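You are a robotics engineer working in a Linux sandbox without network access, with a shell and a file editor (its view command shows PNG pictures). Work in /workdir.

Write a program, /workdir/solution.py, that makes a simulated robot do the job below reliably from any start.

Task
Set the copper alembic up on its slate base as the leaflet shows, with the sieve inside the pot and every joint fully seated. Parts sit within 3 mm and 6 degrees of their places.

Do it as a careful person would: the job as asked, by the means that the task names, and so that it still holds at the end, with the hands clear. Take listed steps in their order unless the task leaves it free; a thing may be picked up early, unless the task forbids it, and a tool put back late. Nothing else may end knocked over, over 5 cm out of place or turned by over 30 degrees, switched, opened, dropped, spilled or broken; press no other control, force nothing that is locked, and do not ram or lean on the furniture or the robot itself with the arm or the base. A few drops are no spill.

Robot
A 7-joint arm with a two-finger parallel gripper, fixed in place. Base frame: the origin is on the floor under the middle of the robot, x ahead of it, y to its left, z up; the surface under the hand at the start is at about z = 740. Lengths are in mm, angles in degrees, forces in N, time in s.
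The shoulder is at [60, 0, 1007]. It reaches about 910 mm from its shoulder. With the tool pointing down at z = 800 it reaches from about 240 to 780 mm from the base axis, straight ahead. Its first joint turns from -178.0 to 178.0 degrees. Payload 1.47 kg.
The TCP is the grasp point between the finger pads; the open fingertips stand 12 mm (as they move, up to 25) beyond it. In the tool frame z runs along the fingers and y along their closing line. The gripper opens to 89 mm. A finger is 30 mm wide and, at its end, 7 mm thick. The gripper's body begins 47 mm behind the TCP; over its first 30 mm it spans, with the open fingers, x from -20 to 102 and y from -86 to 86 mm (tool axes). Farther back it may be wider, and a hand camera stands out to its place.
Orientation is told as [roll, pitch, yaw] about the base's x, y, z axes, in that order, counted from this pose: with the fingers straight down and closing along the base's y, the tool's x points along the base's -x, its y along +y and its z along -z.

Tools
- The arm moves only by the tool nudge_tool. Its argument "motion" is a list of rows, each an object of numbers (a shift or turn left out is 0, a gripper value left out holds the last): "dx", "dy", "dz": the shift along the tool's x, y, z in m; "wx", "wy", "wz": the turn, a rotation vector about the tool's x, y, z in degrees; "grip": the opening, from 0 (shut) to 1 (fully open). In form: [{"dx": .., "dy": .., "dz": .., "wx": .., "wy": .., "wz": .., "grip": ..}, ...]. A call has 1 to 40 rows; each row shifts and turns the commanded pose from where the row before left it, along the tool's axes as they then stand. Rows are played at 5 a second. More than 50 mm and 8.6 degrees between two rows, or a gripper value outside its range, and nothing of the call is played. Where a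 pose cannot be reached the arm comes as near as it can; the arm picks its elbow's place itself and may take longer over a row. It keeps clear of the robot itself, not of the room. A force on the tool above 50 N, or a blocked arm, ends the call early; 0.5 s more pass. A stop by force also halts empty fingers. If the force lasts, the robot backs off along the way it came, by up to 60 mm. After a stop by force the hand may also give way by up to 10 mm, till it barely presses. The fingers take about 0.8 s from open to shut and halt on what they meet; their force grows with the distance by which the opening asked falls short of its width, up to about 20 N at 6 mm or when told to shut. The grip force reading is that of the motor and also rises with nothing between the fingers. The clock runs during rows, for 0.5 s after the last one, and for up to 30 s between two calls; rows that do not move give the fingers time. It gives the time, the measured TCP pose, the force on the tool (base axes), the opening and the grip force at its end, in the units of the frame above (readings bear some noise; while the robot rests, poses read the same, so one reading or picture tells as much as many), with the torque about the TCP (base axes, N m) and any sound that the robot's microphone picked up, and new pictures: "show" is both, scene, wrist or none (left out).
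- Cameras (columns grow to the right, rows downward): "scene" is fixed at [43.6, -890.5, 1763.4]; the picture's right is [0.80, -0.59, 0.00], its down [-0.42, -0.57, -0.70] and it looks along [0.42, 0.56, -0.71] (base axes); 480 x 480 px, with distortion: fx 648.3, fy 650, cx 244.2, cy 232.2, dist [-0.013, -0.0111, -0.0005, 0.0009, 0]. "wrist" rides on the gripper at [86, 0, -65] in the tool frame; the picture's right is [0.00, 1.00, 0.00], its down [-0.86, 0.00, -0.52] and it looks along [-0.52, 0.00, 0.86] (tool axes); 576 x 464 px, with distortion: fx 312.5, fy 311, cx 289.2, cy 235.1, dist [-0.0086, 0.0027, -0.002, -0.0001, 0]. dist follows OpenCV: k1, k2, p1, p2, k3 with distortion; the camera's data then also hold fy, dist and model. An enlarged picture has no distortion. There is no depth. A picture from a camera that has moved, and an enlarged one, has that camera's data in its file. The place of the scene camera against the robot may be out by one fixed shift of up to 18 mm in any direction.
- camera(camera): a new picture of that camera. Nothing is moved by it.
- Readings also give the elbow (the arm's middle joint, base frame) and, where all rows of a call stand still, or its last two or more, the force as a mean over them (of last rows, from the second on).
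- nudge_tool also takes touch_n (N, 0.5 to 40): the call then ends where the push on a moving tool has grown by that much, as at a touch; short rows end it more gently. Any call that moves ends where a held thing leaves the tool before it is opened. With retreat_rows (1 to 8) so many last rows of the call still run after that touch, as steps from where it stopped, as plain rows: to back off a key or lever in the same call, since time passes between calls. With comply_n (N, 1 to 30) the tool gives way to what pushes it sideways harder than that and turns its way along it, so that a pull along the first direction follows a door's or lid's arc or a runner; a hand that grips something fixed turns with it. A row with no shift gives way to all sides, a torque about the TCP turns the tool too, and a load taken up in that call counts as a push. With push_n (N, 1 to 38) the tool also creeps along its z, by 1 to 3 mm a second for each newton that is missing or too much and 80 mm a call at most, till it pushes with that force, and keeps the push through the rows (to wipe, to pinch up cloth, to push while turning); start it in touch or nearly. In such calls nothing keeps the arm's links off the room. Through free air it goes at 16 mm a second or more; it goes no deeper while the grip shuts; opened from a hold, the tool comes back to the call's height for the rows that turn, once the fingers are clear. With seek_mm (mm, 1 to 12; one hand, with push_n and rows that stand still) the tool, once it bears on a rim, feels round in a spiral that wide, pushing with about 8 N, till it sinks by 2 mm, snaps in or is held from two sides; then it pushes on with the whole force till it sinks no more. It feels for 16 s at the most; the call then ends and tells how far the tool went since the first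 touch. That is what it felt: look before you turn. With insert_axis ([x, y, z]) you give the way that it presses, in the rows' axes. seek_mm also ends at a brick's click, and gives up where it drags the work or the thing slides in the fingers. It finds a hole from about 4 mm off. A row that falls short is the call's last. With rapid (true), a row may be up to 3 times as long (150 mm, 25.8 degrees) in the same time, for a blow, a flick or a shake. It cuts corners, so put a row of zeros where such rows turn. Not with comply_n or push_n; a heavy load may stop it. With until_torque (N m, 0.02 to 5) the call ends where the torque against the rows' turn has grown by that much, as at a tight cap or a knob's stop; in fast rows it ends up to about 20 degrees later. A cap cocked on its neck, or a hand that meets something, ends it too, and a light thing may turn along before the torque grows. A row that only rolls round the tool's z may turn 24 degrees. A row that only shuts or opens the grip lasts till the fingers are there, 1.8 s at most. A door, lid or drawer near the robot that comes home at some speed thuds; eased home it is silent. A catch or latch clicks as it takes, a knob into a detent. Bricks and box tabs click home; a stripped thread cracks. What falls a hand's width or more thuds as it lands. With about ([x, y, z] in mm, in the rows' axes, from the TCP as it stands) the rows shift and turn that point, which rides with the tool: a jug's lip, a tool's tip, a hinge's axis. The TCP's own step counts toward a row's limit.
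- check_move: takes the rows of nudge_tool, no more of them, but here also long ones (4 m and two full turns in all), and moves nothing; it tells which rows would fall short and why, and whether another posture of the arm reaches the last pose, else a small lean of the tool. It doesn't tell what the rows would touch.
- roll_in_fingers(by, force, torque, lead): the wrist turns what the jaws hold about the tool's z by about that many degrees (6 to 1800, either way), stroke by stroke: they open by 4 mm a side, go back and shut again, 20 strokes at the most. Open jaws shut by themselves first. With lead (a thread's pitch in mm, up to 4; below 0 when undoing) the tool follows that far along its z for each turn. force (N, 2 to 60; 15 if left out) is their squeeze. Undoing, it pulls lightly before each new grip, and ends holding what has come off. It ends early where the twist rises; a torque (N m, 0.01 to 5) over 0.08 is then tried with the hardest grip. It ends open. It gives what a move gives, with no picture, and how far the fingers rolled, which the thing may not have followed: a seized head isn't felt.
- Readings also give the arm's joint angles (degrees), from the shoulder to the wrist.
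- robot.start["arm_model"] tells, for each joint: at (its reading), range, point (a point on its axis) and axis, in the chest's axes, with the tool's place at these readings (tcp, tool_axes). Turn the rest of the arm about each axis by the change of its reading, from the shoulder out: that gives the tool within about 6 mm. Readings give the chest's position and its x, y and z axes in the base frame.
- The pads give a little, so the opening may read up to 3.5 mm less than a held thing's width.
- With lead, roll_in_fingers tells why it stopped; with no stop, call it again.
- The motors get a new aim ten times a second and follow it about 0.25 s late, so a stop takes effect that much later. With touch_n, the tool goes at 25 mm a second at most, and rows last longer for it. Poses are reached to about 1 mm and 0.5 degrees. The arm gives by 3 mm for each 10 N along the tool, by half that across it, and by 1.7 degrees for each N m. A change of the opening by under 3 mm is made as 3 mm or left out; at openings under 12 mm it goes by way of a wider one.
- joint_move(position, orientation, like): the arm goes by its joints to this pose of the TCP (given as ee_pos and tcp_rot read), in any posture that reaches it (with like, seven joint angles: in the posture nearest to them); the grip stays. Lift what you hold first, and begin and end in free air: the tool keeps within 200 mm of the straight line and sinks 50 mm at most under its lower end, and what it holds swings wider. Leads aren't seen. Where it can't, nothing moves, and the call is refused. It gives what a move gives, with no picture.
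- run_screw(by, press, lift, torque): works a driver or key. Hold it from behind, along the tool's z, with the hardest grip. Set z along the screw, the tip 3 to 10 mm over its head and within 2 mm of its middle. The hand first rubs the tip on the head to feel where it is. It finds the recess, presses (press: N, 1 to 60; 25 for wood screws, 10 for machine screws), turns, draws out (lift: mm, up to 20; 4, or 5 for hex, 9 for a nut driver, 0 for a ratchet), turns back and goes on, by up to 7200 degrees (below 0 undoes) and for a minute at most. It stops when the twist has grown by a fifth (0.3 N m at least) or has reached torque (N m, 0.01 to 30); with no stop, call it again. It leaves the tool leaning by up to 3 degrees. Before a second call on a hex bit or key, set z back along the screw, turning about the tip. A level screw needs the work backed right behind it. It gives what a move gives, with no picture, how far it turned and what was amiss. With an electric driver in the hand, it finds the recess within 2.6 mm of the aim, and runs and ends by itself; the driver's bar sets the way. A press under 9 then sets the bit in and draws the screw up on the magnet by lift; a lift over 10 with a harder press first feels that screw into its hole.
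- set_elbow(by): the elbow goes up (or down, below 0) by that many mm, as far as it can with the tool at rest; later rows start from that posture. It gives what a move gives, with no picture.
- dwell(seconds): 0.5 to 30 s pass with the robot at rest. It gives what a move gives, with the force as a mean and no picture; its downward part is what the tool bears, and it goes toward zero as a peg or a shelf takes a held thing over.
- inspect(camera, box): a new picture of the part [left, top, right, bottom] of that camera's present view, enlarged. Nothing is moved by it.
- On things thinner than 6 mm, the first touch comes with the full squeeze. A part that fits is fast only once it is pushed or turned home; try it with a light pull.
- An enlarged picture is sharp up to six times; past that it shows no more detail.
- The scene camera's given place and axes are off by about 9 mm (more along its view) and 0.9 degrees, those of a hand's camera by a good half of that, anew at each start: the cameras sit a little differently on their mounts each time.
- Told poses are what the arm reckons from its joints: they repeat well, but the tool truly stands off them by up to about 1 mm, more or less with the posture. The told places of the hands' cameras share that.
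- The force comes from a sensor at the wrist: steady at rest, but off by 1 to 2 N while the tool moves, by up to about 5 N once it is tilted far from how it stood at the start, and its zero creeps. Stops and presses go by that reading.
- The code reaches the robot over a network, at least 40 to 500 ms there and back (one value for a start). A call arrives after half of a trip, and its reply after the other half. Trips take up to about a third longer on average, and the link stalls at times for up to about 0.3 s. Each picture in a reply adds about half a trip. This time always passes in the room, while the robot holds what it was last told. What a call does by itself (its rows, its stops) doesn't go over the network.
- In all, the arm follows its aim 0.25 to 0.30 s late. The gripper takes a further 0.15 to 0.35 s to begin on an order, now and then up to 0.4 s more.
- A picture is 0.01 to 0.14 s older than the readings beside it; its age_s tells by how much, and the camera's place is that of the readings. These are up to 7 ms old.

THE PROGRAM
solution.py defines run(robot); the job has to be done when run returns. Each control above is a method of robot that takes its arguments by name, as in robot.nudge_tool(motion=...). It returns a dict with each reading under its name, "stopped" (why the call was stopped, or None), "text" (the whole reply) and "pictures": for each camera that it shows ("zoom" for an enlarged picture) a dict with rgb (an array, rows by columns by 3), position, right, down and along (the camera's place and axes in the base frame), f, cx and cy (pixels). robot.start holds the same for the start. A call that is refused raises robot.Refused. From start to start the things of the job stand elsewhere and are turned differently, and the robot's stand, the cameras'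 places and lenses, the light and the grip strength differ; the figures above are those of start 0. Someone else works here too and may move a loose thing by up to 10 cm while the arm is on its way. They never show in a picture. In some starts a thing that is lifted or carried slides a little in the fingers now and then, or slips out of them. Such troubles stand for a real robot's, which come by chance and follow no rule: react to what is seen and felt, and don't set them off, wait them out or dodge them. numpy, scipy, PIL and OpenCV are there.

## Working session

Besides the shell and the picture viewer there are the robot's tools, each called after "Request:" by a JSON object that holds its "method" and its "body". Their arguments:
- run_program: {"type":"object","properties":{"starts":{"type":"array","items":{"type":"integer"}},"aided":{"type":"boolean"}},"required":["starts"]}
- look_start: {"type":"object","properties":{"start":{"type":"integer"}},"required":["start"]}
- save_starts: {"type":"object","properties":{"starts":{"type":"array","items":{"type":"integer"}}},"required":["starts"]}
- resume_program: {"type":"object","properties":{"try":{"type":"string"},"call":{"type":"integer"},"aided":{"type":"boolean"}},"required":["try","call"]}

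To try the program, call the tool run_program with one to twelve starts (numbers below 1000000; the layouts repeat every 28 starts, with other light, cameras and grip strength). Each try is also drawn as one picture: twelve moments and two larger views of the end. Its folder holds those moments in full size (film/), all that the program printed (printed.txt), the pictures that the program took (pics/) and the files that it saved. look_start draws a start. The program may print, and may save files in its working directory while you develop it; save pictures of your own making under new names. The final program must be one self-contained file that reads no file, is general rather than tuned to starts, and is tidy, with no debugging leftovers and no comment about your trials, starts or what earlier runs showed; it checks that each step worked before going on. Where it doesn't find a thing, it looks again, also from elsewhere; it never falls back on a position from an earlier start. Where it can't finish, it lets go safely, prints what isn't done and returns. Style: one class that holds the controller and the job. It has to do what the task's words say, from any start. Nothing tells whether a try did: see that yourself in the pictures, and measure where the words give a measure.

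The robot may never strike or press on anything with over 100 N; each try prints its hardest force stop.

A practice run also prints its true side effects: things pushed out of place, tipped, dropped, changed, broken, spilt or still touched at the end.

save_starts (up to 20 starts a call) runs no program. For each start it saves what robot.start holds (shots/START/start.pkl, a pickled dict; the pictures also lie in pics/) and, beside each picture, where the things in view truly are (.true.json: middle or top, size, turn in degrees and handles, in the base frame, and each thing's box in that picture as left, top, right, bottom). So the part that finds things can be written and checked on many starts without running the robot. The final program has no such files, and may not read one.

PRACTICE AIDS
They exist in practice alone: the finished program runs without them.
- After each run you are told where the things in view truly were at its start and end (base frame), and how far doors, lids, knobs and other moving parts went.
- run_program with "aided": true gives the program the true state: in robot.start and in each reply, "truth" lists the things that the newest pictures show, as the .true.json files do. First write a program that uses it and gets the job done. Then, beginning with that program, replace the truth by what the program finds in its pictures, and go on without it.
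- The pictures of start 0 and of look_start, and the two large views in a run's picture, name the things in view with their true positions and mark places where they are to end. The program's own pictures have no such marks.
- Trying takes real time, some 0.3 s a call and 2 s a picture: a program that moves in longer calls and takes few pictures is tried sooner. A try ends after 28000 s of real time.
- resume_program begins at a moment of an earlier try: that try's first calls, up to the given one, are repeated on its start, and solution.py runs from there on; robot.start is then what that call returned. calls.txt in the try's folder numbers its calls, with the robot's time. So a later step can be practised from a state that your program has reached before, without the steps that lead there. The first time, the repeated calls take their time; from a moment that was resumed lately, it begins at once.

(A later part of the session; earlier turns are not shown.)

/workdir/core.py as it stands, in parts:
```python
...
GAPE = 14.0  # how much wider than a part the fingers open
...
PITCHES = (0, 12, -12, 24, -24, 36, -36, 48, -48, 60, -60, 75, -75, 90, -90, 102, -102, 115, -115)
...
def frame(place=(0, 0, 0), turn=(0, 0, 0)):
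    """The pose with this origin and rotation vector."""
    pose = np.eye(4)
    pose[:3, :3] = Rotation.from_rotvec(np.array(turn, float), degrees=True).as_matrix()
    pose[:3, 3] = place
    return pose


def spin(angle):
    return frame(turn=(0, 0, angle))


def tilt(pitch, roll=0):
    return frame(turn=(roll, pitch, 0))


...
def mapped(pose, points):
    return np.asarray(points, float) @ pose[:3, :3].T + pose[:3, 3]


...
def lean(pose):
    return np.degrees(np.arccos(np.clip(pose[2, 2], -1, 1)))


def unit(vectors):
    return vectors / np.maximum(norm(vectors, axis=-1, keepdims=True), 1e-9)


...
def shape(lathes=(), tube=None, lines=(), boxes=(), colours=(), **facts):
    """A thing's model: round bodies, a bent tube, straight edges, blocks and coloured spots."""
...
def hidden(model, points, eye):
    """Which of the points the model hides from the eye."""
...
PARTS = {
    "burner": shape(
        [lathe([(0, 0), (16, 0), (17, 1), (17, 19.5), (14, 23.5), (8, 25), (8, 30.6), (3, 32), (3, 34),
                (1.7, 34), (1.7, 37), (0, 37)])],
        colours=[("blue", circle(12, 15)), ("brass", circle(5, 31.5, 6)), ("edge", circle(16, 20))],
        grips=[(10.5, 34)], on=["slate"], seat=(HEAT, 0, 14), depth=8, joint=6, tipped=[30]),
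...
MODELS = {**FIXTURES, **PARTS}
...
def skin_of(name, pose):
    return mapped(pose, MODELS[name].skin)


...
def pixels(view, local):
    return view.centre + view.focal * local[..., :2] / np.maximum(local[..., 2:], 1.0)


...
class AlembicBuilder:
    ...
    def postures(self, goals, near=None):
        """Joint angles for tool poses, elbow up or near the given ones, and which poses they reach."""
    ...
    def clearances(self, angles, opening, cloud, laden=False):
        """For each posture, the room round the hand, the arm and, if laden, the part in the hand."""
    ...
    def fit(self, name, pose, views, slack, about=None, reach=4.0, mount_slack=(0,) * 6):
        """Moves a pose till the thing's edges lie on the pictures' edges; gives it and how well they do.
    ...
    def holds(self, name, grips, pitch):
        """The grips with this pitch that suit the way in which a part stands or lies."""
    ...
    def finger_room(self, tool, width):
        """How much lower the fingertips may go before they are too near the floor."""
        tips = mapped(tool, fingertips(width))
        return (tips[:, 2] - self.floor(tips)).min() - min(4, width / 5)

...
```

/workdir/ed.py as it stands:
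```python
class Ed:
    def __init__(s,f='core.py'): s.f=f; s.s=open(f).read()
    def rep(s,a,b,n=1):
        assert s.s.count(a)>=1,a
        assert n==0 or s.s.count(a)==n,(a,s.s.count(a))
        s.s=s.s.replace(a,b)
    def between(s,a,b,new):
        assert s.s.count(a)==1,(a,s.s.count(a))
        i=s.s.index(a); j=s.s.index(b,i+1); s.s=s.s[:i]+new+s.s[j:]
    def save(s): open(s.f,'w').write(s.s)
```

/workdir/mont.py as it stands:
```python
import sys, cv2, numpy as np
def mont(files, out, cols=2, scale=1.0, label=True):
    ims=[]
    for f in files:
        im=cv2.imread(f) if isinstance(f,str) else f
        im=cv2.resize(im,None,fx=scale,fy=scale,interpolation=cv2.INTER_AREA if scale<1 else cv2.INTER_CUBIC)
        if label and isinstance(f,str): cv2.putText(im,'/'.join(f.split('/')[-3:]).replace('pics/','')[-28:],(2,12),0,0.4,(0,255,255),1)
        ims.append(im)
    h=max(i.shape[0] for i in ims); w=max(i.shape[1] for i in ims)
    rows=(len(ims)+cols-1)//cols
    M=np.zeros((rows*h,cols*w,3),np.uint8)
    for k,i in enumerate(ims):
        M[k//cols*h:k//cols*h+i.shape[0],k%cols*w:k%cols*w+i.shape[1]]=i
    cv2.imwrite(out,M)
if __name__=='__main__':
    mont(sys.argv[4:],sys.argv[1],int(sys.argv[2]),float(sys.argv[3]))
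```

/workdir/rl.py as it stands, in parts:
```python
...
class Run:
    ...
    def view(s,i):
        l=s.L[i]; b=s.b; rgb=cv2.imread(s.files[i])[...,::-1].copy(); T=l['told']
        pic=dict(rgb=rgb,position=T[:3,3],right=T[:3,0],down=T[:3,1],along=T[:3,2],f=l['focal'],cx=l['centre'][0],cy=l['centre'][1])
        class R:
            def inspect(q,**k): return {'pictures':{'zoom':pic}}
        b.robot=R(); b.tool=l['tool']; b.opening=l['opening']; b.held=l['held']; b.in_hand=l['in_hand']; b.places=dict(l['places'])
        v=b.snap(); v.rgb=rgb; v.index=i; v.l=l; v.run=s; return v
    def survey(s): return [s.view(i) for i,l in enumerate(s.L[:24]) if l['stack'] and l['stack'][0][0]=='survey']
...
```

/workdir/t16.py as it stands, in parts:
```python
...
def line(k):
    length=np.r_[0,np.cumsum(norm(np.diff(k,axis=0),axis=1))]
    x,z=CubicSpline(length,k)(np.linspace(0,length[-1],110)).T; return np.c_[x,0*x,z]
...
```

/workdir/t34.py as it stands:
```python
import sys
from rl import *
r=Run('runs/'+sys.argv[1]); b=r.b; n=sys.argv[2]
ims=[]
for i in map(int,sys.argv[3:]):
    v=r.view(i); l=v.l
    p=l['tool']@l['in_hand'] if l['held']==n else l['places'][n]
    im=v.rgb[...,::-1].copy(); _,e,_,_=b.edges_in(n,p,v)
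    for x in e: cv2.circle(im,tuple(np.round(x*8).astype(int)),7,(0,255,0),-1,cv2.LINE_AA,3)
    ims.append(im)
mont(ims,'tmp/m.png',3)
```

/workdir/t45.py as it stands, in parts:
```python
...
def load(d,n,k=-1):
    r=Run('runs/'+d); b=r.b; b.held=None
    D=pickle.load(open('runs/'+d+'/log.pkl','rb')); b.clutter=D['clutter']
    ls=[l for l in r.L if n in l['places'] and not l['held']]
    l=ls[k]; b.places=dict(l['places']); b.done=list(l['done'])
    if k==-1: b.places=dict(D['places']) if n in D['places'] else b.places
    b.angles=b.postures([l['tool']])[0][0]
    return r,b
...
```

```bash
cd /workdir && cat > t46.py <<'E'
from t45 import *
for a in sys.argv[1:]:
    d,n=a.split(':'); r,b=load('025_start'+d,n); sl=inv(b.places['slate']); pose=b.places[n]
    print('==',a)
    for pitch in PITCHES:
        for g in PARTS[n].grips:
            H=b.holds(n,g,pitch)
            H1=[h for h in H if lean(pose@h.tool)>118]; H2=[h for h in H1 if b.finger_room(pose@h.tool,h.width)>0]
            if not H2:
                if H1: print(pitch,g,len(H),len(H1),'finger room',round(max(b.finger_room(pose@h.tool,h.width) for h in H1),1))
                continue
            G=[pose@h.tool for h in H2]; q,ok=b.postures(G)
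            if not ok.any(): print(pitch,g,len(H2),'unreachable'); continue
            res={}
            for k in list(b.places)+['clutter']:
                if k==n: continue
                cloud=b.clutter if k=='clutter' else skin_of(k,b.places[k])
                res[k]=b.clearances(q[ok],H2[0].width+GAPE,cloud)
            m=np.min(list(res.values()),0); i=m.argmax()
            print(pitch,g,len(H2),ok.sum(),'best room',round(m[i],1),'by',min(res,key=lambda k:res[k][i]),'lean',round(180-lean(np.array(G)[ok][i])),'free',round(max(v[i] for v in res.values())))
E
OMP_NUM_THREADS=1 python3 t46.py 64:neck 69:neck 76:thermometer 60:coil 63:bucket
```

```text
== 64:neck
0 (60, 10) 276 96 finger room -4.2
12 (60, 10) 285 96 finger room -3.0
-12 (60, 10) 267 93 finger room -3.0
24 (60, 10) 279 96 finger room -3.2
-24 (60, 10) 261 90 finger room -3.2
36 (60, 10) 257 89 finger room -3.3
-36 (60, 10) 249 85 finger room -3.3
48 (60, 10) 222 64 finger room -3.4
-48 (60, 10) 222 64 finger room -3.4
== 69:neck
0 (60, 10) 276 96 finger room -3.6
12 (60, 10) 285 96 finger room -2.6
-12 (60, 10) 267 93 finger room -2.6
24 (60, 10) 279 96 finger room -2.8
-24 (60, 10) 261 90 finger room -2.8
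36 (60, 10) 257 92 finger room -2.9
-36 (60, 10) 249 87 finger room -2.9
48 (60, 10) 222 64 finger room -3.0
-48 (60, 10) 222 64 finger room -3.0
== 76:thermometer
0 (23.5, 34) 24 23 best room -6.9 by neck lean 0 free 61
0 (-13, 5) 24 23 best room -6.9 by neck lean 0 free 61
12 (23.5, 34) 24 13 best room -1.5 by neck lean 12 free 61
12 (-13, 5) 24 13 best room -1.5 by neck lean 12 free 61
-12 (23.5, 34) 24 13 best room -1.5 by neck lean 12 free 61
-12 (-13, 5) 24 13 best room -1.5 by neck lean 12 free 61
24 (23.5, 34) 24 12 best room -9.5 by neck lean 24 free 59
24 (-13, 5) 24 12 best room -9.5 by neck lean 24 free 59
-24 (23.5, 34) 24 12 best room -9.4 by neck lean 24 free 59
-24 (-13, 5) 24 12 best room -9.4 by neck lean 24 free 59
36 (23.5, 34) 24 11 best room -14.3 by pot lean 36 free 56
36 (-13, 5) 24 11 best room -14.3 by pot lean 36 free 56
-36 (23.5, 34) 24 11 best room -14.3 by pot lean 36 free 45
-36 (-13, 5) 24 11 best room -14.3 by pot lean 36 free 45
48 (23.5, 34) 24 11 best room -14.8 by pot lean 48 free 52
48 (-13, 5) 24 11 best room -14.8 by pot lean 48 free 52
-48 (23.5, 34) 24 11 best room -14.8 by pot lean 48 free -2
-48 (-13, 5) 24 11 best room -14.8 by pot lean 48 free -2
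60 (23.5, 34) 24 8 best room -21.7 by pot lean 60 free 48
60 (-13, 5) 24 8 best room -21.7 by pot lean 60 free 48
-60 (23.5, 34) 24 8 best room -48.5 by slate lean 60 free -49
-60 (-13, 5) 24 8 best room -48.5 by slate lean 60 free -49
== 60:coil
36 (98, 18) 2 unreachable
36 (47, 46) 6 3 finger room -15.1
36 (-6, 7.8) 2 unreachable
-36 (98, 18) 2 unreachable
-36 (47, 46) 6 3 finger room -15.1
-36 (-6, 7.8) 2 unreachable
48 (98, 18) 3 unreachable
48 (47, 46) 6 3 finger room -14.5
48 (-6, 7.8) 1 unreachable
-48 (98, 18) 3 unreachable
-48 (47, 46) 6 3 finger room -14.5
-48 (-6, 7.8) 1 unreachable
60 (98, 18) 2 unreachable
60 (47, 46) 6 3 finger room -12.0
60 (-6, 7.8) 1 1 best room -14.4 by neck lean 30 free 36
-60 (98, 18) 2 unreachable
-60 (47, 46) 6 3 finger room -12.0
-60 (-6, 7.8) 1 1 best room -14.4 by neck lean 30 free 36
75 (98, 18) 2 unreachable
75 (47, 46) 6 3 finger room -8.0
75 (-6, 7.8) 2 2 best room -14.7 by neck lean 15 free 48
-75 (98, 18) 2 unreachable
-75 (47, 46) 6 3 finger room -8.0
-75 (-6, 7.8) 2 2 best room -14.7 by neck lean 15 free 48
90 (98, 18) 2 2 best room -1.1 by rest lean 0 free 58
90 (47, 46) 6 3 finger room -3.5
90 (-6, 7.8) 2 2 best room -14.8 by neck lean 0 free 58
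-90 (98, 18) 2 2 best room -1.1 by rest lean 0 free 58
-90 (47, 46) 6 3 finger room -3.5
-90 (-6, 7.8) 2 2 best room -14.8 by neck lean 0 free 58
102 (98, 18) 2 2 best room -0.7 by rest lean 12 free 58
102 (47, 46) 6 3 finger room -3.3
102 (-6, 7.8) 2 2 best room -13.3 by neck lean 12 free 58
-102 (98, 18) 2 2 best room -0.7 by rest lean 12 free 58
-102 (47, 46) 6 3 finger room -3.3
-102 (-6, 7.8) 2 2 best room -13.3 by neck lean 12 free 58
115 (98, 18) 2 2 best room -5.1 by neck lean 25 free 56
115 (47, 46) 6 3 finger room -3.3
115 (-6, 7.8) 2 2 best room -15.9 by neck lean 30 free 39
-115 (98, 18) 2 2 best room -5.1 by neck lean 25 free 56
-115 (47, 46) 6 3 finger room -3.3
-115 (-6, 7.8) 2 2 best room -15.9 by neck lean 30 free 39
== 63:bucket
36 (44, 59) 1 unreachable
-36 (44, 59) 1 unreachable
48 (44, 59) 1 unreachable
-48 (44, 59) 1 unreachable
60 (44, 59) 1 unreachable
-60 (44, 59) 1 unreachable
75 (44, 59) 3 unreachable
-75 (44, 59) 3 unreachable
90 (44, 59) 3 unreachable
-90 (44, 59) 3 unreachable
102 (44, 59) 3 unreachable
-102 (44, 59) 3 unreachable
115 (44, 59) 3 unreachable
-115 (44, 59) 3 unreachable
```

```bash
cd /workdir && cat > t47.py <<'E'
import glob,re,os,pickle
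import numpy as np
from numpy.linalg import inv,norm
np.set_printoptions(suppress=True)
for d in sorted(glob.glob('runs/0*')):
    f=d+'/dbg.txt'
    if not os.path.exists(f) or not os.path.exists(d+'/log.pkl'): continue
    L=open(f).read().split('\n')
    if not any('left the tool' in l for l in L): continue
    import core
    G=pickle.load(open(d+'/log.pkl','rb'))['log']; C=open(d+'/calls.txt').read().split('\n')
    for i,l in enumerate(L):
        if 'left the tool' in l:
            T=[x.split()[2] for x in L[:i] if '> take' in x]; n=T[-1]; c=int(l.split()[1])
            before=[g for g in G if g['call']<=c and n in g['truth']]; after=[g for g in G if g['call']>c and n in g['truth']]
            lifts=[g for g in before if g['stack'] and g['stack'][-1][0]=='lift']
            p0=lifts[-1]['truth'][n]['centre'] if lifts else None
            print(d[5:],n,'calls since lift',c-lifts[-1]['call'] if lifts else None,'from',p0,'last seen',before[-1]['truth'][n]['centre'],'landed',after[0]['truth'][n]['centre'] if after else None,after[0]['truth'][n].get('tilt') if after else '', re.sub(r'.*nudge_tool','',l)[:100])
E
python3 t47.py
```

```text
010_start0 stand calls since lift None from None last seen [708.0, 189.0, 818.0] landed None   stopped in row 5: the held thing left the tool; the commanded pose is now the measured one F [-0.3,
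013_start1 coil calls since lift None from None last seen [699.0, 82.0, 763.0] landed [700.0, 78.0, 763.0] 90  stopped in row 6: the held thing left the tool; the commanded pose is now the measured one F [0.3, 
014_start4 stove calls since lift 1 from [633.0, -97.0, 766.0] last seen [633.0, -97.0, 766.0] landed [627.0, -94.0, 766.0] 0  stopped in row 9: the held thing left the tool; the commanded pose is now the measured one F [0.4, 
014_start7 dome calls since lift 1 from [240.0, 581.0, 769.0] last seen [240.0, 581.0, 769.0] landed [241.0, 573.0, 769.0] 0  stopped in row 7: the held thing left the tool; the commanded pose is now the measured one F [0.3, 
015_start0 dome calls since lift 3 from [711.0, 38.0, 769.0] last seen [710.0, 38.0, 814.0] landed [709.0, 40.0, 769.0] 0  stopped in row 8: the held thing left the tool; the commanded pose is now the measured one F [-0.6,
015_start13 bucket calls since lift 3 from [683.0, 301.0, 776.0] last seen [682.0, 302.0, 821.0] landed [684.0, 303.0, 776.0] 0  stopped in row 4: the held thing left the tool; the commanded pose is now the measured one F [-0.2,
015_start13 column calls since lift 3 from [200.0, 735.0, 763.0] last seen [200.0, 734.0, 808.0] landed [231.0, 712.0, 763.0] 0  stopped in row 6: the held thing left the tool; the commanded pose is now the measured one F [-0.3,
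016_start19 burner calls since lift 5 from [240.0, 646.0, 759.0] last seen [240.0, 646.0, 759.0] landed [240.0, 646.0, 758.0] 0  stopped in row 3: the held thing left the tool; the commanded pose is now the measured one F [0.5, 
016_start22 burner calls since lift 5 from [123.0, 590.0, 759.0] last seen [123.0, 590.0, 759.0] landed [124.0, 591.0, 758.0] 0  stopped in row 3: the held thing left the tool; the commanded pose is now the measured one F [-0.5,
017_start12 stand calls since lift 3 from [136.0, 602.0, 773.0] last seen [136.0, 601.0, 817.0] landed [181.0, 581.0, 773.0] 0  stopped in row 6: the held thing left the tool; the commanded pose is now the measured one F [0.0, 
024_start51 bucket calls since lift 3 from [449.0, 75.0, 776.0] last seen [449.0, 75.0, 821.0] landed [451.0, 78.0, 776.0] 0  stopped in row 6: the held thing left the tool; the commanded pose is now the measured one F [0.0, 
025_start57 neck calls since lift 1 from [690.0, 243.0, 791.0] last seen [690.0, 243.0, 791.0] landed [689.0, 243.0, 791.0] 27  stopped in row 6: the held thing left the tool; the commanded pose is now the measured one F [-0.1,
025_start66 receiver calls since lift 1 from [573.0, 135.0, 760.0] last seen [573.0, 135.0, 760.0] landed [570.0, 95.0, 754.0] 93  stopped in row 11: the held thing left the tool; the commanded pose is now the measured one F [-0.1
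025_start71 coil calls since lift 3 from [78.0, 544.0, 763.0] last seen [79.0, 544.0, 809.0] landed [106.0, 549.0, 763.0] 91  stopped in row 7: the held thing left the tool; the commanded pose is now the measured one F [-1.1,
025_start71 coil calls since lift 3 from [76.0, 545.0, 763.0] last seen [76.0, 545.0, 808.0] landed [-690.0, 491.0, 23.0] 90  stopped in row 8: the held thing left the tool; the commanded pose is now the measured one F [-1.1,
025_start74 burner calls since lift 1 from [283.0, 675.0, 759.0] last seen [283.0, 675.0, 759.0] landed [294.0, 661.0, 758.0] 0  stopped in row 6: the held thing left the tool; the commanded pose is now the measured one F [0.3, 
025_start74 burner calls since lift 1 from [294.0, 661.0, 759.0] last seen [294.0, 661.0, 759.0] landed [293.0, 662.0, 763.0] 1  stopped in row 5: the held thing left the tool; the commanded pose is now the measured one F [0.2, 
```

```bash
cd /workdir && grep -n "fit thermometer" runs/025_start57/dbg.txt | sed -n 3,20p | cut -c1-150; grep -n "doubt thermo" runs/025_start57/dbg.txt runs/025_start76/dbg.txt | cut -c1-130 | head -20
```

```text
352:       fit thermometer [194] u0.55 d [-0.1, 0.1, 0.3] [-0.2, 0.2, -0.0] err [-0.8, -0.7, 0.3] tilt 0.3/0
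382:         fit thermometer [207] u0.39 d [-0.2, 0.2, 0.0] [-0.0, -0.0, -0.0] err [-1.2, -0.5, -0.0] tilt 180.0/180
383:         fit thermometer [208] u0.27 d [0.6, 0.3, -0.1] [-0.1, -0.2, 0.0] err [-0.6, -0.2, -0.1] tilt 179.8/180
384:         fit thermometer [209] u0.09 d [-0.1, 0.2, 0.5] [-0.0, -0.1, 0.0] err [-1.3, -0.3, 0.5] tilt 179.9/180
412:         fit thermometer [221] u0.32 d [-0.2, -0.1, 0.0] [-0.0, -0.0, -0.0] err [-1.1, -0.7, -0.0] tilt 180.0/180
413:         fit thermometer [222] u0.27 d [0.3, 0.3, 0.1] [-0.0, -0.1, 0.0] err [-0.8, -0.4, 0.1] tilt 179.9/180
414:         fit thermometer [223] u0.10 d [0.0, 0.1, 0.4] [0.1, -0.1, 0.0] err [-1.1, -0.5, 0.4] tilt 179.9/180
440:         fit thermometer [235] u0.38 d [-0.1, 0.2, 0.0] [-0.0, -0.0, -0.0] err [-1.1, -0.5, -0.0] tilt 180.0/180
442:         fit thermometer [236] u0.26 d [0.1, -0.0, -0.1] [-0.1, -0.2, 0.0] err [-1.0, -0.5, -0.1] tilt 179.8/180
443:         fit thermometer [237] u0.09 d [0.0, -0.1, 0.3] [0.1, -0.1, -0.0] err [-1.1, -0.6, 0.3] tilt 179.9/180
474:         fit thermometer [249] u0.19 d [2.5, 2.4, 0.0] [0.0, -0.0, 0.0] err [1.6, 1.9, -7.5] tilt 178.8/180
501:         fit thermometer [261] u0.49 d [0.0, -0.1, 0.0] [-0.0, -0.0, -0.0] err [-1.1, -1.0, -0.0] tilt 180.0/180
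502:         fit thermometer [262] u0.46 d [-0.2, -0.1, -0.1] [-0.1, -0.1, -0.0] err [-1.3, -1.0, -0.1] tilt 179.9/180
503:         fit thermometer [263] u0.60 d [-0.5, -0.0, 0.0] [-0.0, -0.1, -0.0] err [-1.6, -1.0, 0.0] tilt 179.9/180
512:           fit thermometer [267] u0.21 d [-0.1, 2.6, 0.0] [-0.0, 0.0, 0.7] err [2.2, -3.4, 3.2] tilt 103.0/90
538:       fit thermometer [279] u0.32 d [0.4, -0.3, 0.0] [0.0, -0.0, -0.2] err [0.2, -0.8, -0.4] tilt 89.7/90
539:       fit thermometer [280] u0.33 d [0.2, 0.1, 0.0] [0.3, 0.2, 0.1] err [0.4, -0.7, -0.4] tilt 90.0/90
540:       fit thermometer [281] u0.46 d [0.1, 0.4, 0.7] [0.9, 0.8, 0.1] err [0.3, -0.4, 0.2] tilt 90.9/90
runs/025_start57/dbg.txt:370:        doubt thermometer -> m0.30 c0.54 lean180 err [-1.0, -0.7, -0.0] tilt 180.0/180
runs/025_start57/dbg.txt:398:          doubt thermometer -> m0.30 c0.55 lean180 err [-1.0, -0.6, -0.0] tilt 180.0/180
runs/025_start57/dbg.txt:428:          doubt thermometer -> m0.29 c0.56 lean180 err [-1.0, -0.8, -0.0] tilt 180.0/180
runs/025_start57/dbg.txt:461:          doubt thermometer -> m0.36 c0.55 lean179 err [-0.9, -0.5, -7.5] tilt 178.8/180
runs/025_start57/dbg.txt:488:          doubt thermometer -> m0.31 c0.56 lean180 err [-1.1, -0.9, -0.0] tilt 180.0/180
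runs/025_start57/dbg.txt:529:          doubt thermometer -> m0.37 c0.57 lean90 err [-0.3, -0.5, -0.4] tilt 89.7/90
runs/025_start76/dbg.txt:52:        doubt thermometer -> m0.35 c0.52 lean180 err [0.0, 0.5, 0.9] tilt 179.8/180
runs/025_start76/dbg.txt:450:        doubt thermometer -> m0.00 c0.55 lean180 err [1.0, 0.6, 0.0] tilt 180.0/180
runs/025_start76/dbg.txt:457:          doubt thermometer -> m0.22 c0.55 lean180 err [0.9, 0.7, 0.0] tilt 180.0/180
runs/025_start76/dbg.txt:486:        doubt thermometer -> m0.00 c0.47 lean180 err [0.9, 0.7, 0.0] tilt 180.0/180
runs/025_start76/dbg.txt:494:          doubt thermometer -> m0.22 c0.52 lean180 err [0.9, 0.8, 0.0] tilt 180.0/180
runs/025_start76/dbg.txt:524:        doubt thermometer -> m0.23 c0.52 lean180 err [1.0, 0.8, 0.0] tilt 180.0/180
runs/025_start76/dbg.txt:552:        doubt thermometer -> m0.00 c0.54 lean180 err [1.0, 0.9, 0.0] tilt 180.0/180
runs/025_start76/dbg.txt:559:          doubt thermometer -> m0.00 c0.55 lean180 err [0.8, 0.6, 0.0] tilt 180.0/180
runs/025_start76/dbg.txt:569:      doubt thermometer -> m0.00 c0.56 lean180 err [1.0, 0.5, 0.0] tilt 180.0/180
runs/025_start76/dbg.txt:577:        doubt thermometer -> m0.00 c0.55 lean180 err [1.0, 0.5, 0.0] tilt 180.0/180
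runs/025_start76/dbg.txt:587:      doubt thermometer -> m0.00 c0.52 lean180 err [0.9, 0.8, 0.0] tilt 180.0/180
runs/025_start76/dbg.txt:596:        doubt thermometer -> m0.00 c0.54 lean180 err [1.0, 0.5, 0.0] tilt 180.0/180
runs/025_start76/dbg.txt:600:        doubt thermometer -> m0.00 c0.51 lean59 err [63.2, -458.1, -9.1] tilt 59.1/180
runs/025_start76/dbg.txt:610:      doubt thermometer -> m0.27 c0.50 lean180 err [0.3, 0.2, 0.0] tilt 180.0/180
```

```bash
cd /workdir && python3 t34.py 025_start57 thermometer 207 208 209 221 249 263
```

```text
(no output)
```

View /workdir/tmp/m.png

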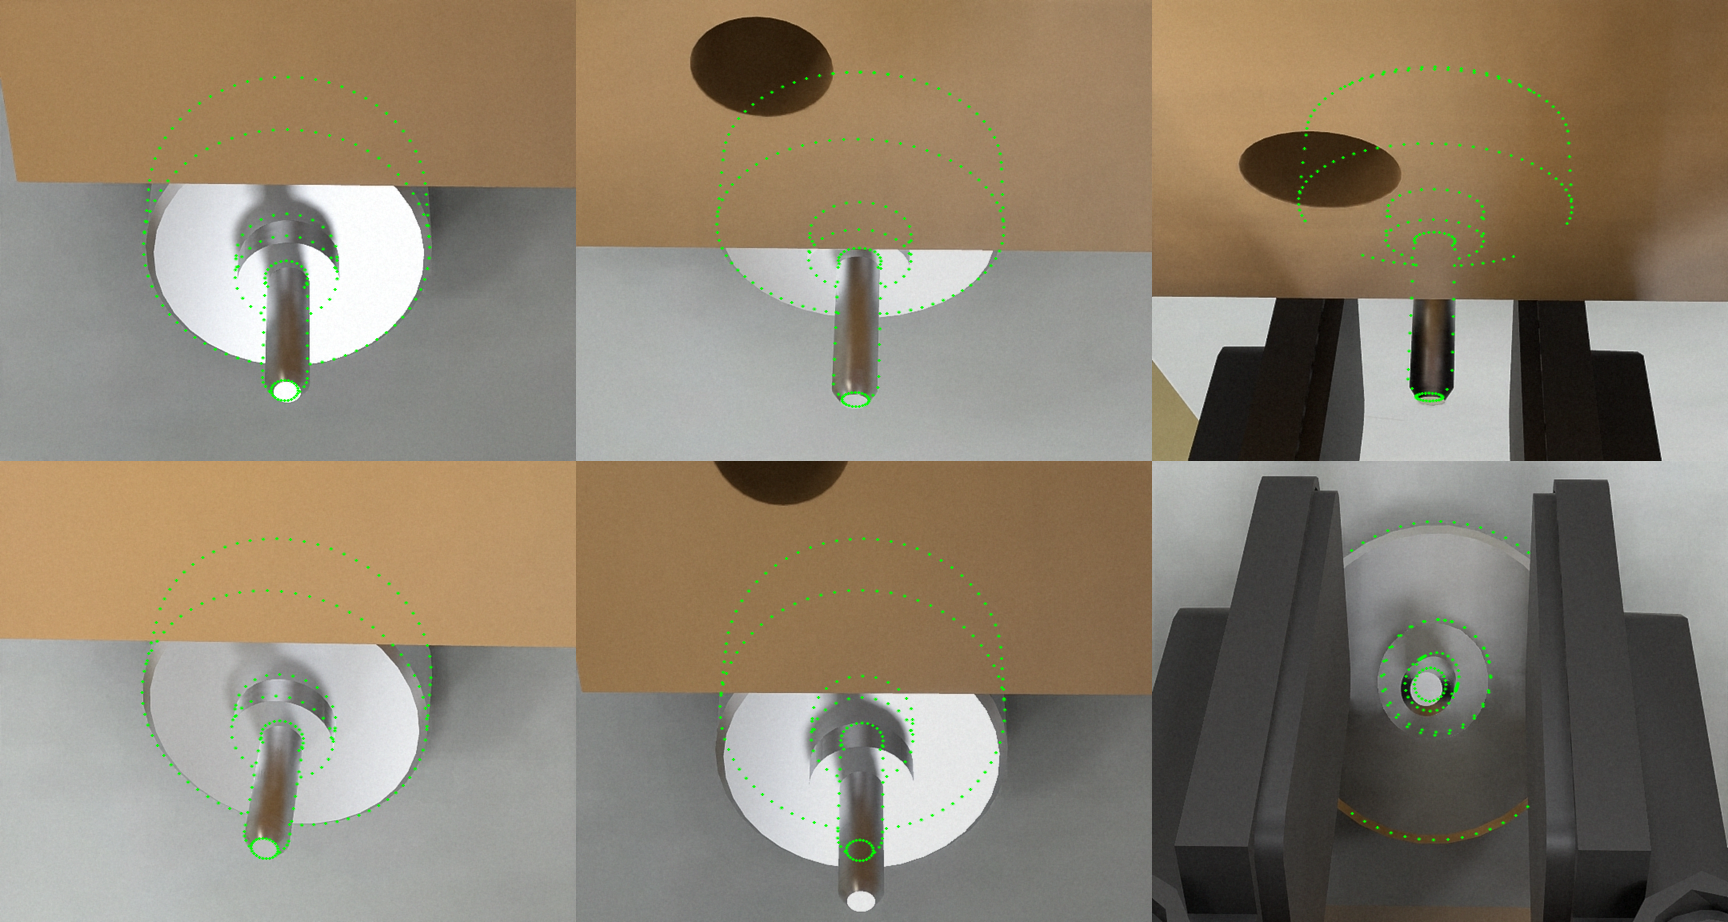

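```bash
cd /workdir && cat > e3.py <<'E'
from ed import Ed
e=Ed()
e.rep('''def shape(lathes=(), tube=None, lines=(), boxes=(), colours=(), **facts):
    """A thing's model: round bodies, a bent tube, straight edges, blocks and coloured spots."""
''','''def shape(lathes=(), tube=None, lines=(), boxes=(), colours=(), **facts):
    """A thing's model: round bodies, a bent tube, straight edges, the tops of blocks and coloured spots."""
''')
e.rep('''    return Record(lathes=lathes, tube=tube, lines=np.array(lines, float), colours=colours, skin=skin,
''','''    return Record(lathes=lathes, tube=tube, lines=np.array(lines, float), boxes=boxes, colours=colours, skin=skin,
''')
e.rep('''    return found


def outline(''','''    for x0, x1, y0, y1, _, top in model.boxes:
        crossings = (np.array([(x0, y0, 0), (x1, y1, top - 1)])[:, None] - points) / (ray + 1e-12)
        found |= np.maximum(crossings.min(0).max(1), 0) < crossings.max(0).min(1)
    return found


def outline(''')
e.rep("if other != name and other in PARTS and norm(place[:3, 3] - pose[:3, 3]) < 200:\n                keep[keep] = ~hidden(PARTS[other], mapped(inv(place), points[keep]), mapped(inv(place), camera[:3, 3]))",
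"if other not in (name, \"leaflet\") and norm(place[:3, 3] - pose[:3, 3]) < 200:\n                back = inv(place)\n                keep[keep] = ~hidden(MODELS[other], mapped(back, points[keep]), mapped(back, camera[:3, 3]))")
e.rep("(6, 23), (17, 23), (17, 33)","(6, 23), (16, 23), (17, 24), (17, 33)")
e.save()
E
PYTHONPATH=. python3 e3.py; grep -n "boxes" core.py | head -20; grep -n "doubt" runs/025_start60/dbg.txt | cut -c1-110 | head -24; grep -c "doubt " runs/025_*/dbg.txt
```

```text
112:def shape(lathes=(), tube=None, lines=(), boxes=(), colours=(), **facts):
114:    skin = [lattice(box, 8) for box in boxes]
123:    return Record(lathes=lathes, tube=tube, lines=np.array(lines, float), boxes=boxes, colours=colours, skin=skin,
163:    for x0, x1, y0, y1, _, top in model.boxes:
211:        boxes=[(-120, 120, -55, 55, 14, 14)],
217:        lines=rectangle(-85, 85, -25, 85, 30), boxes=[(-85, 85, -25, 85, 30, 30), (-85, -45, 40, 80, 30, 72)],
224:        boxes=[(-210, 210, y, y, 1.85 * y, 1.85 * y) for y in range(0, 144, 4)],
391:            if min(box_distance(local, box).min() for box in hand_boxes(10 + GAPE)) > 2.5:
408:def hand_boxes(opening):
422:    return np.vstack([lattice(box, 1e3) for box in hand_boxes(width + GAPE)[:2] + hand_boxes(width)[:2]])
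578:        boxes = hand_boxes(opening)
579:        corners = np.vstack([lattice(box, 1e3) for box in boxes[2:]])
580:        gains = np.r_[2.5, 2.5, 1.5, 1.5, np.ones(len(boxes) - 4)]
585:            gaps = [box_distance(local, box).min(initial=200) * gain for box, gain in zip(boxes, gains)]
749:        for box in hand_boxes(self.opening)[:6]:
68:      > settle_doubt  call 161 t 297
71:        doubt burner -> m0.44 c0.62 lean0 err [-0.1, 0.9, -1.0] tilt 0.0/0
128:      > settle_doubt  call 288 t 536
129:        doubt stand -> m0.54 c0.67 lean0 err [-0.1, 1.4, 0.0] tilt 0.0/0
203:      > settle_doubt  call 457 t 848
205:        doubt sieve -> m0.00 c0.60 lean0 err [63.4, 30.9, 111.0] tilt 0.0/141
212:        > settle_doubt  call 511 t 941
213:          doubt sieve -> m0.00 c0.60 lean0 err [63.4, 30.8, 111.0] tilt 0.0/141
235:      > settle_doubt  call 568 t 1075
237:        doubt sieve -> m0.00 c0.60 lean0 err [65.0, 32.2, 111.0] tilt 0.0/141
238:      > settle_doubt  call 575 t 1101
239:        doubt sieve -> m0.00 c0.47 lean123 err [13.1, 17.9, 2.3] tilt 122.9/141
240:      > settle_doubt  call 581 t 1121
241:        doubt coil -> m0.00 c0.60 lean0 err [-109.5, 206.1, 90.0] tilt 0.0/90
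243:      > settle_doubt  call 600 t 1166
246:        doubt coil -> m0.39 c0.66 lean90 err [0.4, 1.3, 0.8] tilt 90.0/90
255:        > settle_doubt  call 656 t 1276
256:          doubt sieve -> m0.00 c0.52 lean0 err [-71.3, 441.2, -1.0] tilt 0.0/141
257:        > settle_doubt  call 662 t 1304
259:          doubt sieve -> m0.00 c0.60 lean0 err [59.5, 32.7, 111.0] tilt 0.0/141
269:    > settle_doubt  call 686 t 1356
271:      doubt sieve -> m0.00 c0.60 lean0 err [63.5, 30.8, 111.0] tilt 0.0/141
278:      > settle_doubt  call 740 t 1444
279:        doubt sieve -> m0.00 c0.60 lean0 err [63.6, 30.9, 111.0] tilt 0.0/141
runs/025_start57/dbg.txt:22
runs/025_start60/dbg.txt:114
runs/025_start61/dbg.txt:28
runs/025_start63/dbg.txt:22
runs/025_start64/dbg.txt:22
runs/025_start66/dbg.txt:28
runs/025_start69/dbg.txt:30
runs/025_start71/dbg.txt:16
runs/025_start74/dbg.txt:42
runs/025_start76/dbg.txt:48
runs/025_start82/dbg.txt:12
runs/025_start83/dbg.txt:32
```

```bash
cd /workdir && cat > t48.py <<'E'
"""brute-force attitudes on the close views of doubts"""
import sys,time,re
from rl import *
def spot_of(vs,b):
    A=[];y=[]
    for v in vs:
        c=v.told@b.skew; d=c[:3,:3]@unit(np.r_[(np.array([288,232])-v.centre)/v.focal,1]); P=np.eye(3)-np.outer(d,d); A.append(P); y.append(P@c[:3,3])
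    return np.linalg.lstsq(np.vstack(A),np.concatenate(y),rcond=None)[0]
def brute(b,n,spot,vs,step=30):
    out=[]
    for slant in range(0,181,step):
        k=max(1,round(360/step*np.sin(np.radians(slant))))
        for yaw in np.arange(k)*360/k:
            p=frame(spot)@spin(yaw)@tilt(slant)@frame(-PARTS[n].middle)
            out.append(b.fit(n,p,vs,(5,5,5,12,12,0),p@frame(PARTS[n].middle),10))
    out.sort(key=lambda x:-x[1])
    out=[b.fit(n,p,vs,(2,2,2,5,5,0),p@frame(PARTS[n].middle),4) for p,u in out[:6]]
    return max(out,key=lambda x:x[1])
if __name__=='__main__':
  for a in sys.argv[1:]:
    d='runs/025_start'+a; r=Run(d); b=r.b; L=open(d+'/dbg.txt').read().split('\n')
    calls=[int(l.split()[3]) for l in L if '> settle_doubt' in l]; res=[l.split() for l in L if l.strip().startswith('doubt')]
    seen=[]
    for c,c2,x in zip(calls,calls[1:]+[1e9],res):
        idx=[i for i,l in enumerate(r.L) if c<l['call']<=c2 and l['stack'][-1][0]=='settle_doubt']
        n=x[1]
        if len(idx)!=2 or n in('neck','coil') or n not in PARTS: continue
        vs=[r.view(i) for i in idx]; s=spot_of(vs,b)
        if sum(n==m and norm(s-q)<8 for m,q in seen)>=2: continue
        seen.append((n,s)); t=r.L[idx[0]]['truth'].get(n) or r.L[idx[1]]['truth'].get(n); t0=time.time()
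        p,u=brute(b,n,s,vs); e=norm(mapped(p,(0,0,PARTS[n].height/2))-t['centre']) if t else 999
        print(a,idx[0],n,x[3],x[5],f'spot off {norm(s-t["centre"]) if t else 999:.0f} -> u{u:.2f} e{e:.0f} lean{lean(p):.0f}/{t and t["tilt"]} {time.time()-t0:.0f}s',flush=True)
E
export OMP_NUM_THREADS=1; (python3 t48.py 60 66 83 > tmp/b1.txt 2>&1 &) ; timeout 550 python3 t48.py 57 76 74 61 > tmp/b2.txt 2>&1; cat tmp/b1.txt tmp/b2.txt
```

```text
60 44 burner m0.44 lean0 spot off 6 -> u0.56 e14 lean177/0 6s
60 77 stand m0.54 lean0 spot off 5 -> u0.69 e1 lean0/0 14s
60 119 sieve m0.00 lean0 spot off 122 -> u0.54 e118 lean178/141 9s
60 135 sieve m0.00 lean0 spot off 122 -> u0.52 e118 lean177/141 9s
60 152 sieve m0.00 lean123 spot off 15 -> u0.29 e7 lean156/141 9s
60 176 sieve m0.00 lean0 spot off 447 -> u0.20 e444 lean90/141 4s
60 244 sieve m0.00 lean0 spot off 121 -> u0.52 e118 lean179/141 8s
60 266 sieve m0.00 lean0 spot off 123 -> u0.52 e118 lean178/141 9s
60 268 sieve m0.00 lean0 spot off 448 -> u0.19 e453 lean122/141 4s
60 292 sieve m0.00 lean0 spot off 510 -> u0.25 e519 lean140/141 4s
60 318 sieve m0.00 lean93 spot off 504 -> u0.26 e509 lean135/141 5s
60 326 sieve m0.00 lean132 spot off 20 -> u0.35 e30 lean41/141 10s
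60 344 sieve m0.00 lean111 spot off 370 -> u0.24 e365 lean57/141 8s
60 447 sieve m0.00 lean0 spot off 510 -> u0.19 e514 lean143/141 4s
60 458 sieve m0.00 lean0 spot off 126 -> u0.50 e118 lean177/141 9s
60 466 sieve m0.00 lean101 spot off 368 -> u0.29 e369 lean93/141 8s
60 468 sieve m0.00 lean97 spot off 371 -> u0.27 e365 lean78/141 8s
60 571 sieve m0.00 lean125 spot off 100 -> u0.22 e104 lean65/141 10s
66 33 burner m0.41 lean0 spot off 8 -> u0.56 e2 lean0/0 8s
66 44 receiver m0.50 lean0 spot off 3 -> u0.61 e1 lean0/0 11s
66 55 receiver m0.39 lean94 spot off 4 -> u0.49 e1 lean94/93 11s
66 80 receiver m0.41 lean0 spot off 4 -> u0.51 e1 lean1/0 7s
66 107 receiver m0.00 lean117 spot off 23 -> u0.41 e27 lean154/51 8s
66 123 receiver m0.00 lean116 spot off 22 -> u0.38 e32 lean166/51 8s
66 147 receiver m0.00 lean0 spot off 623 -> u0.18 e620 lean36/51 5s
66 193 receiver m0.00 lean0 spot off 605 -> u0.32 e602 lean177/51 6s
83 24 bucket m0.43 lean0 spot off 8 -> u0.61 e1 lean1/0 14s
83 26 sieve m0.38 lean0 spot off 12 -> u0.26 e12 lean8/0 8s
83 109 column m0.44 lean0 spot off 5 -> u0.55 e1 lean1/0 24s
83 124 column m0.00 lean100 spot off 5 -> u0.62 e2 lean138/139 20s
83 126 column m0.00 lean0 spot off 230 -> u0.24 e222 lean144/139 22s
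83 142 column m0.00 lean0 spot off 6 -> u0.61 e2 lean138/139 22s
83 195 column m0.00 lean0 spot off 233 -> u0.24 e230 lean126/139 22s
57 65 sieve m0.42 lean0 spot off 12 -> u0.32 e7 lean1/0 8s
57 79 pot m0.43 lean0 spot off 2 -> u0.56 e1 lean2/0 11s
57 140 dome m0.54 lean0 spot off 7 -> u0.65 e1 lean0/0 6s
57 204 thermometer m0.30 lean180 spot off 27 -> u0.39 e8 lean179/180 6s
57 218 thermometer m0.30 lean180 spot off 7 -> u0.46 e1 lean180/180 6s
57 232 thermometer m0.29 lean180 spot off 18 -> u0.37 e7 lean179/180 6s
57 246 thermometer m0.36 lean179 spot off 48 -> u0.19 e49 lean59/180 7s
57 258 thermometer m0.31 lean180 spot off 90 -> u0.16 e86 lean135/180 6s
57 276 thermometer m0.37 lean90 spot off 6 -> u0.38 e1 lean90/90 5s
76 24 sieve m0.53 lean0 spot off 4 -> u0.75 e0 lean0/0 5s
76 34 thermometer m0.35 lean180 spot off 12 -> u0.42 e22 lean1/180 7s
76 76 stand m0.43 lean90 spot off 2 -> u0.56 e1 lean90/90 23s
76 94 stand m0.35 lean89 spot off 2 -> u0.47 e1 lean90/90 19s
76 125 bucket m0.43 lean0 spot off 6 -> u0.61 e1 lean1/0 13s
76 142 bucket m0.25 lean90 spot off 7 -> u0.53 e1 lean90/90 19s
76 183 column m0.46 lean90 spot off 2 -> u0.60 e0 lean90/90 10s
76 206 dome m0.58 lean0 spot off 8 -> u0.66 e0 lean0/0 6s
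76 236 thermometer m0.00 lean180 spot off 11 -> u0.32 e20 lean5/180 20s
76 363 thermometer m0.00 lean59 spot off 466 -> u0.15 e466 lean69/180 5s
76 369 thermometer m0.27 lean180 spot off 28 -> u0.38 e6 lean179/180 20s
74 44 burner m0.42 lean0 spot off 9 -> u0.55 e14 lean178/0 8s
74 68 stove m0.51 lean0 spot off 3 -> u0.62 e2 lean0/0 19s
74 111 sieve m0.34 lean0 spot off 12 -> u0.41 e3 lean1/0 10s
74 143 column m0.00 lean90 spot off 3232 -> u0.09 e3227 lean52/90 22s
74 145 column m0.00 lean0 spot off 3143 -> u0.23 e3148 lean121/90 21s
74 161 column m0.00 lean0 spot off 3147 -> u0.22 e3148 lean113/90 23s
74 189 column m0.00 lean0 spot off 3152 -> u0.23 e3151 lean121/90 23s
74 211 column m0.00 lean94 spot off 3232 -> u0.08 e3231 lean62/90 23s
74 277 column m0.00 lean89 spot off 3224 -> u0.11 e3224 lean96/90 22s
74 301 column m0.00 lean89 spot off 3223 -> u0.13 e3222 lean73/90 22s
61 62 stand m0.24 lean104 spot off 12 -> u0.58 e2 lean76/77 23s
61 118 stove m0.00 lean0 spot off 820 -> u0.18 e819 lean160/180 23s
61 124 stove m0.00 lean0 spot off 823 -> u0.18 e817 lean165/180 23s
```

```bash
cd /workdir && cat > t49.py <<'E'
import sys
from rl import *
ims=[]
for a in sys.argv[1:]:
    r=Run('runs/'+a); b=r.b; V=r.survey(); S=r.end['slate']
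    g=np.stack(np.meshgrid(np.arange(-600,500,2.),np.arange(420,-280,-2.),0),-1)[:,:,0]; P=mapped(S,g); acc=np.zeros(g.shape); w=np.zeros(g.shape[:2])
    for v in V:
        px=pixels(v,mapped(inv(v.told@b.skew),P)).astype(np.float32); m=cv2.remap(v.clear,px,None,cv2.INTER_NEAREST)
        acc+=cv2.remap(v.rgb[...,::-1].astype(np.float32),px,None,cv2.INTER_LINEAR)*m[...,None]; w+=m
    im=np.uint8(acc/np.maximum(w,1)[...,None])
    for y in (-200,-100,0,100): cv2.line(im,(0,(420-y)//2),(20,(420-y)//2),(0,255,0))
    cv2.putText(im,a,(2,14),0,0.5,(0,255,255)); ims.append(im)
mont(ims,'tmp/m.png',3)
E
python3 t49.py 025_start64 025_start69 025_start60 024_start54 024_start51 024_start48
```

```text
(no output)
```

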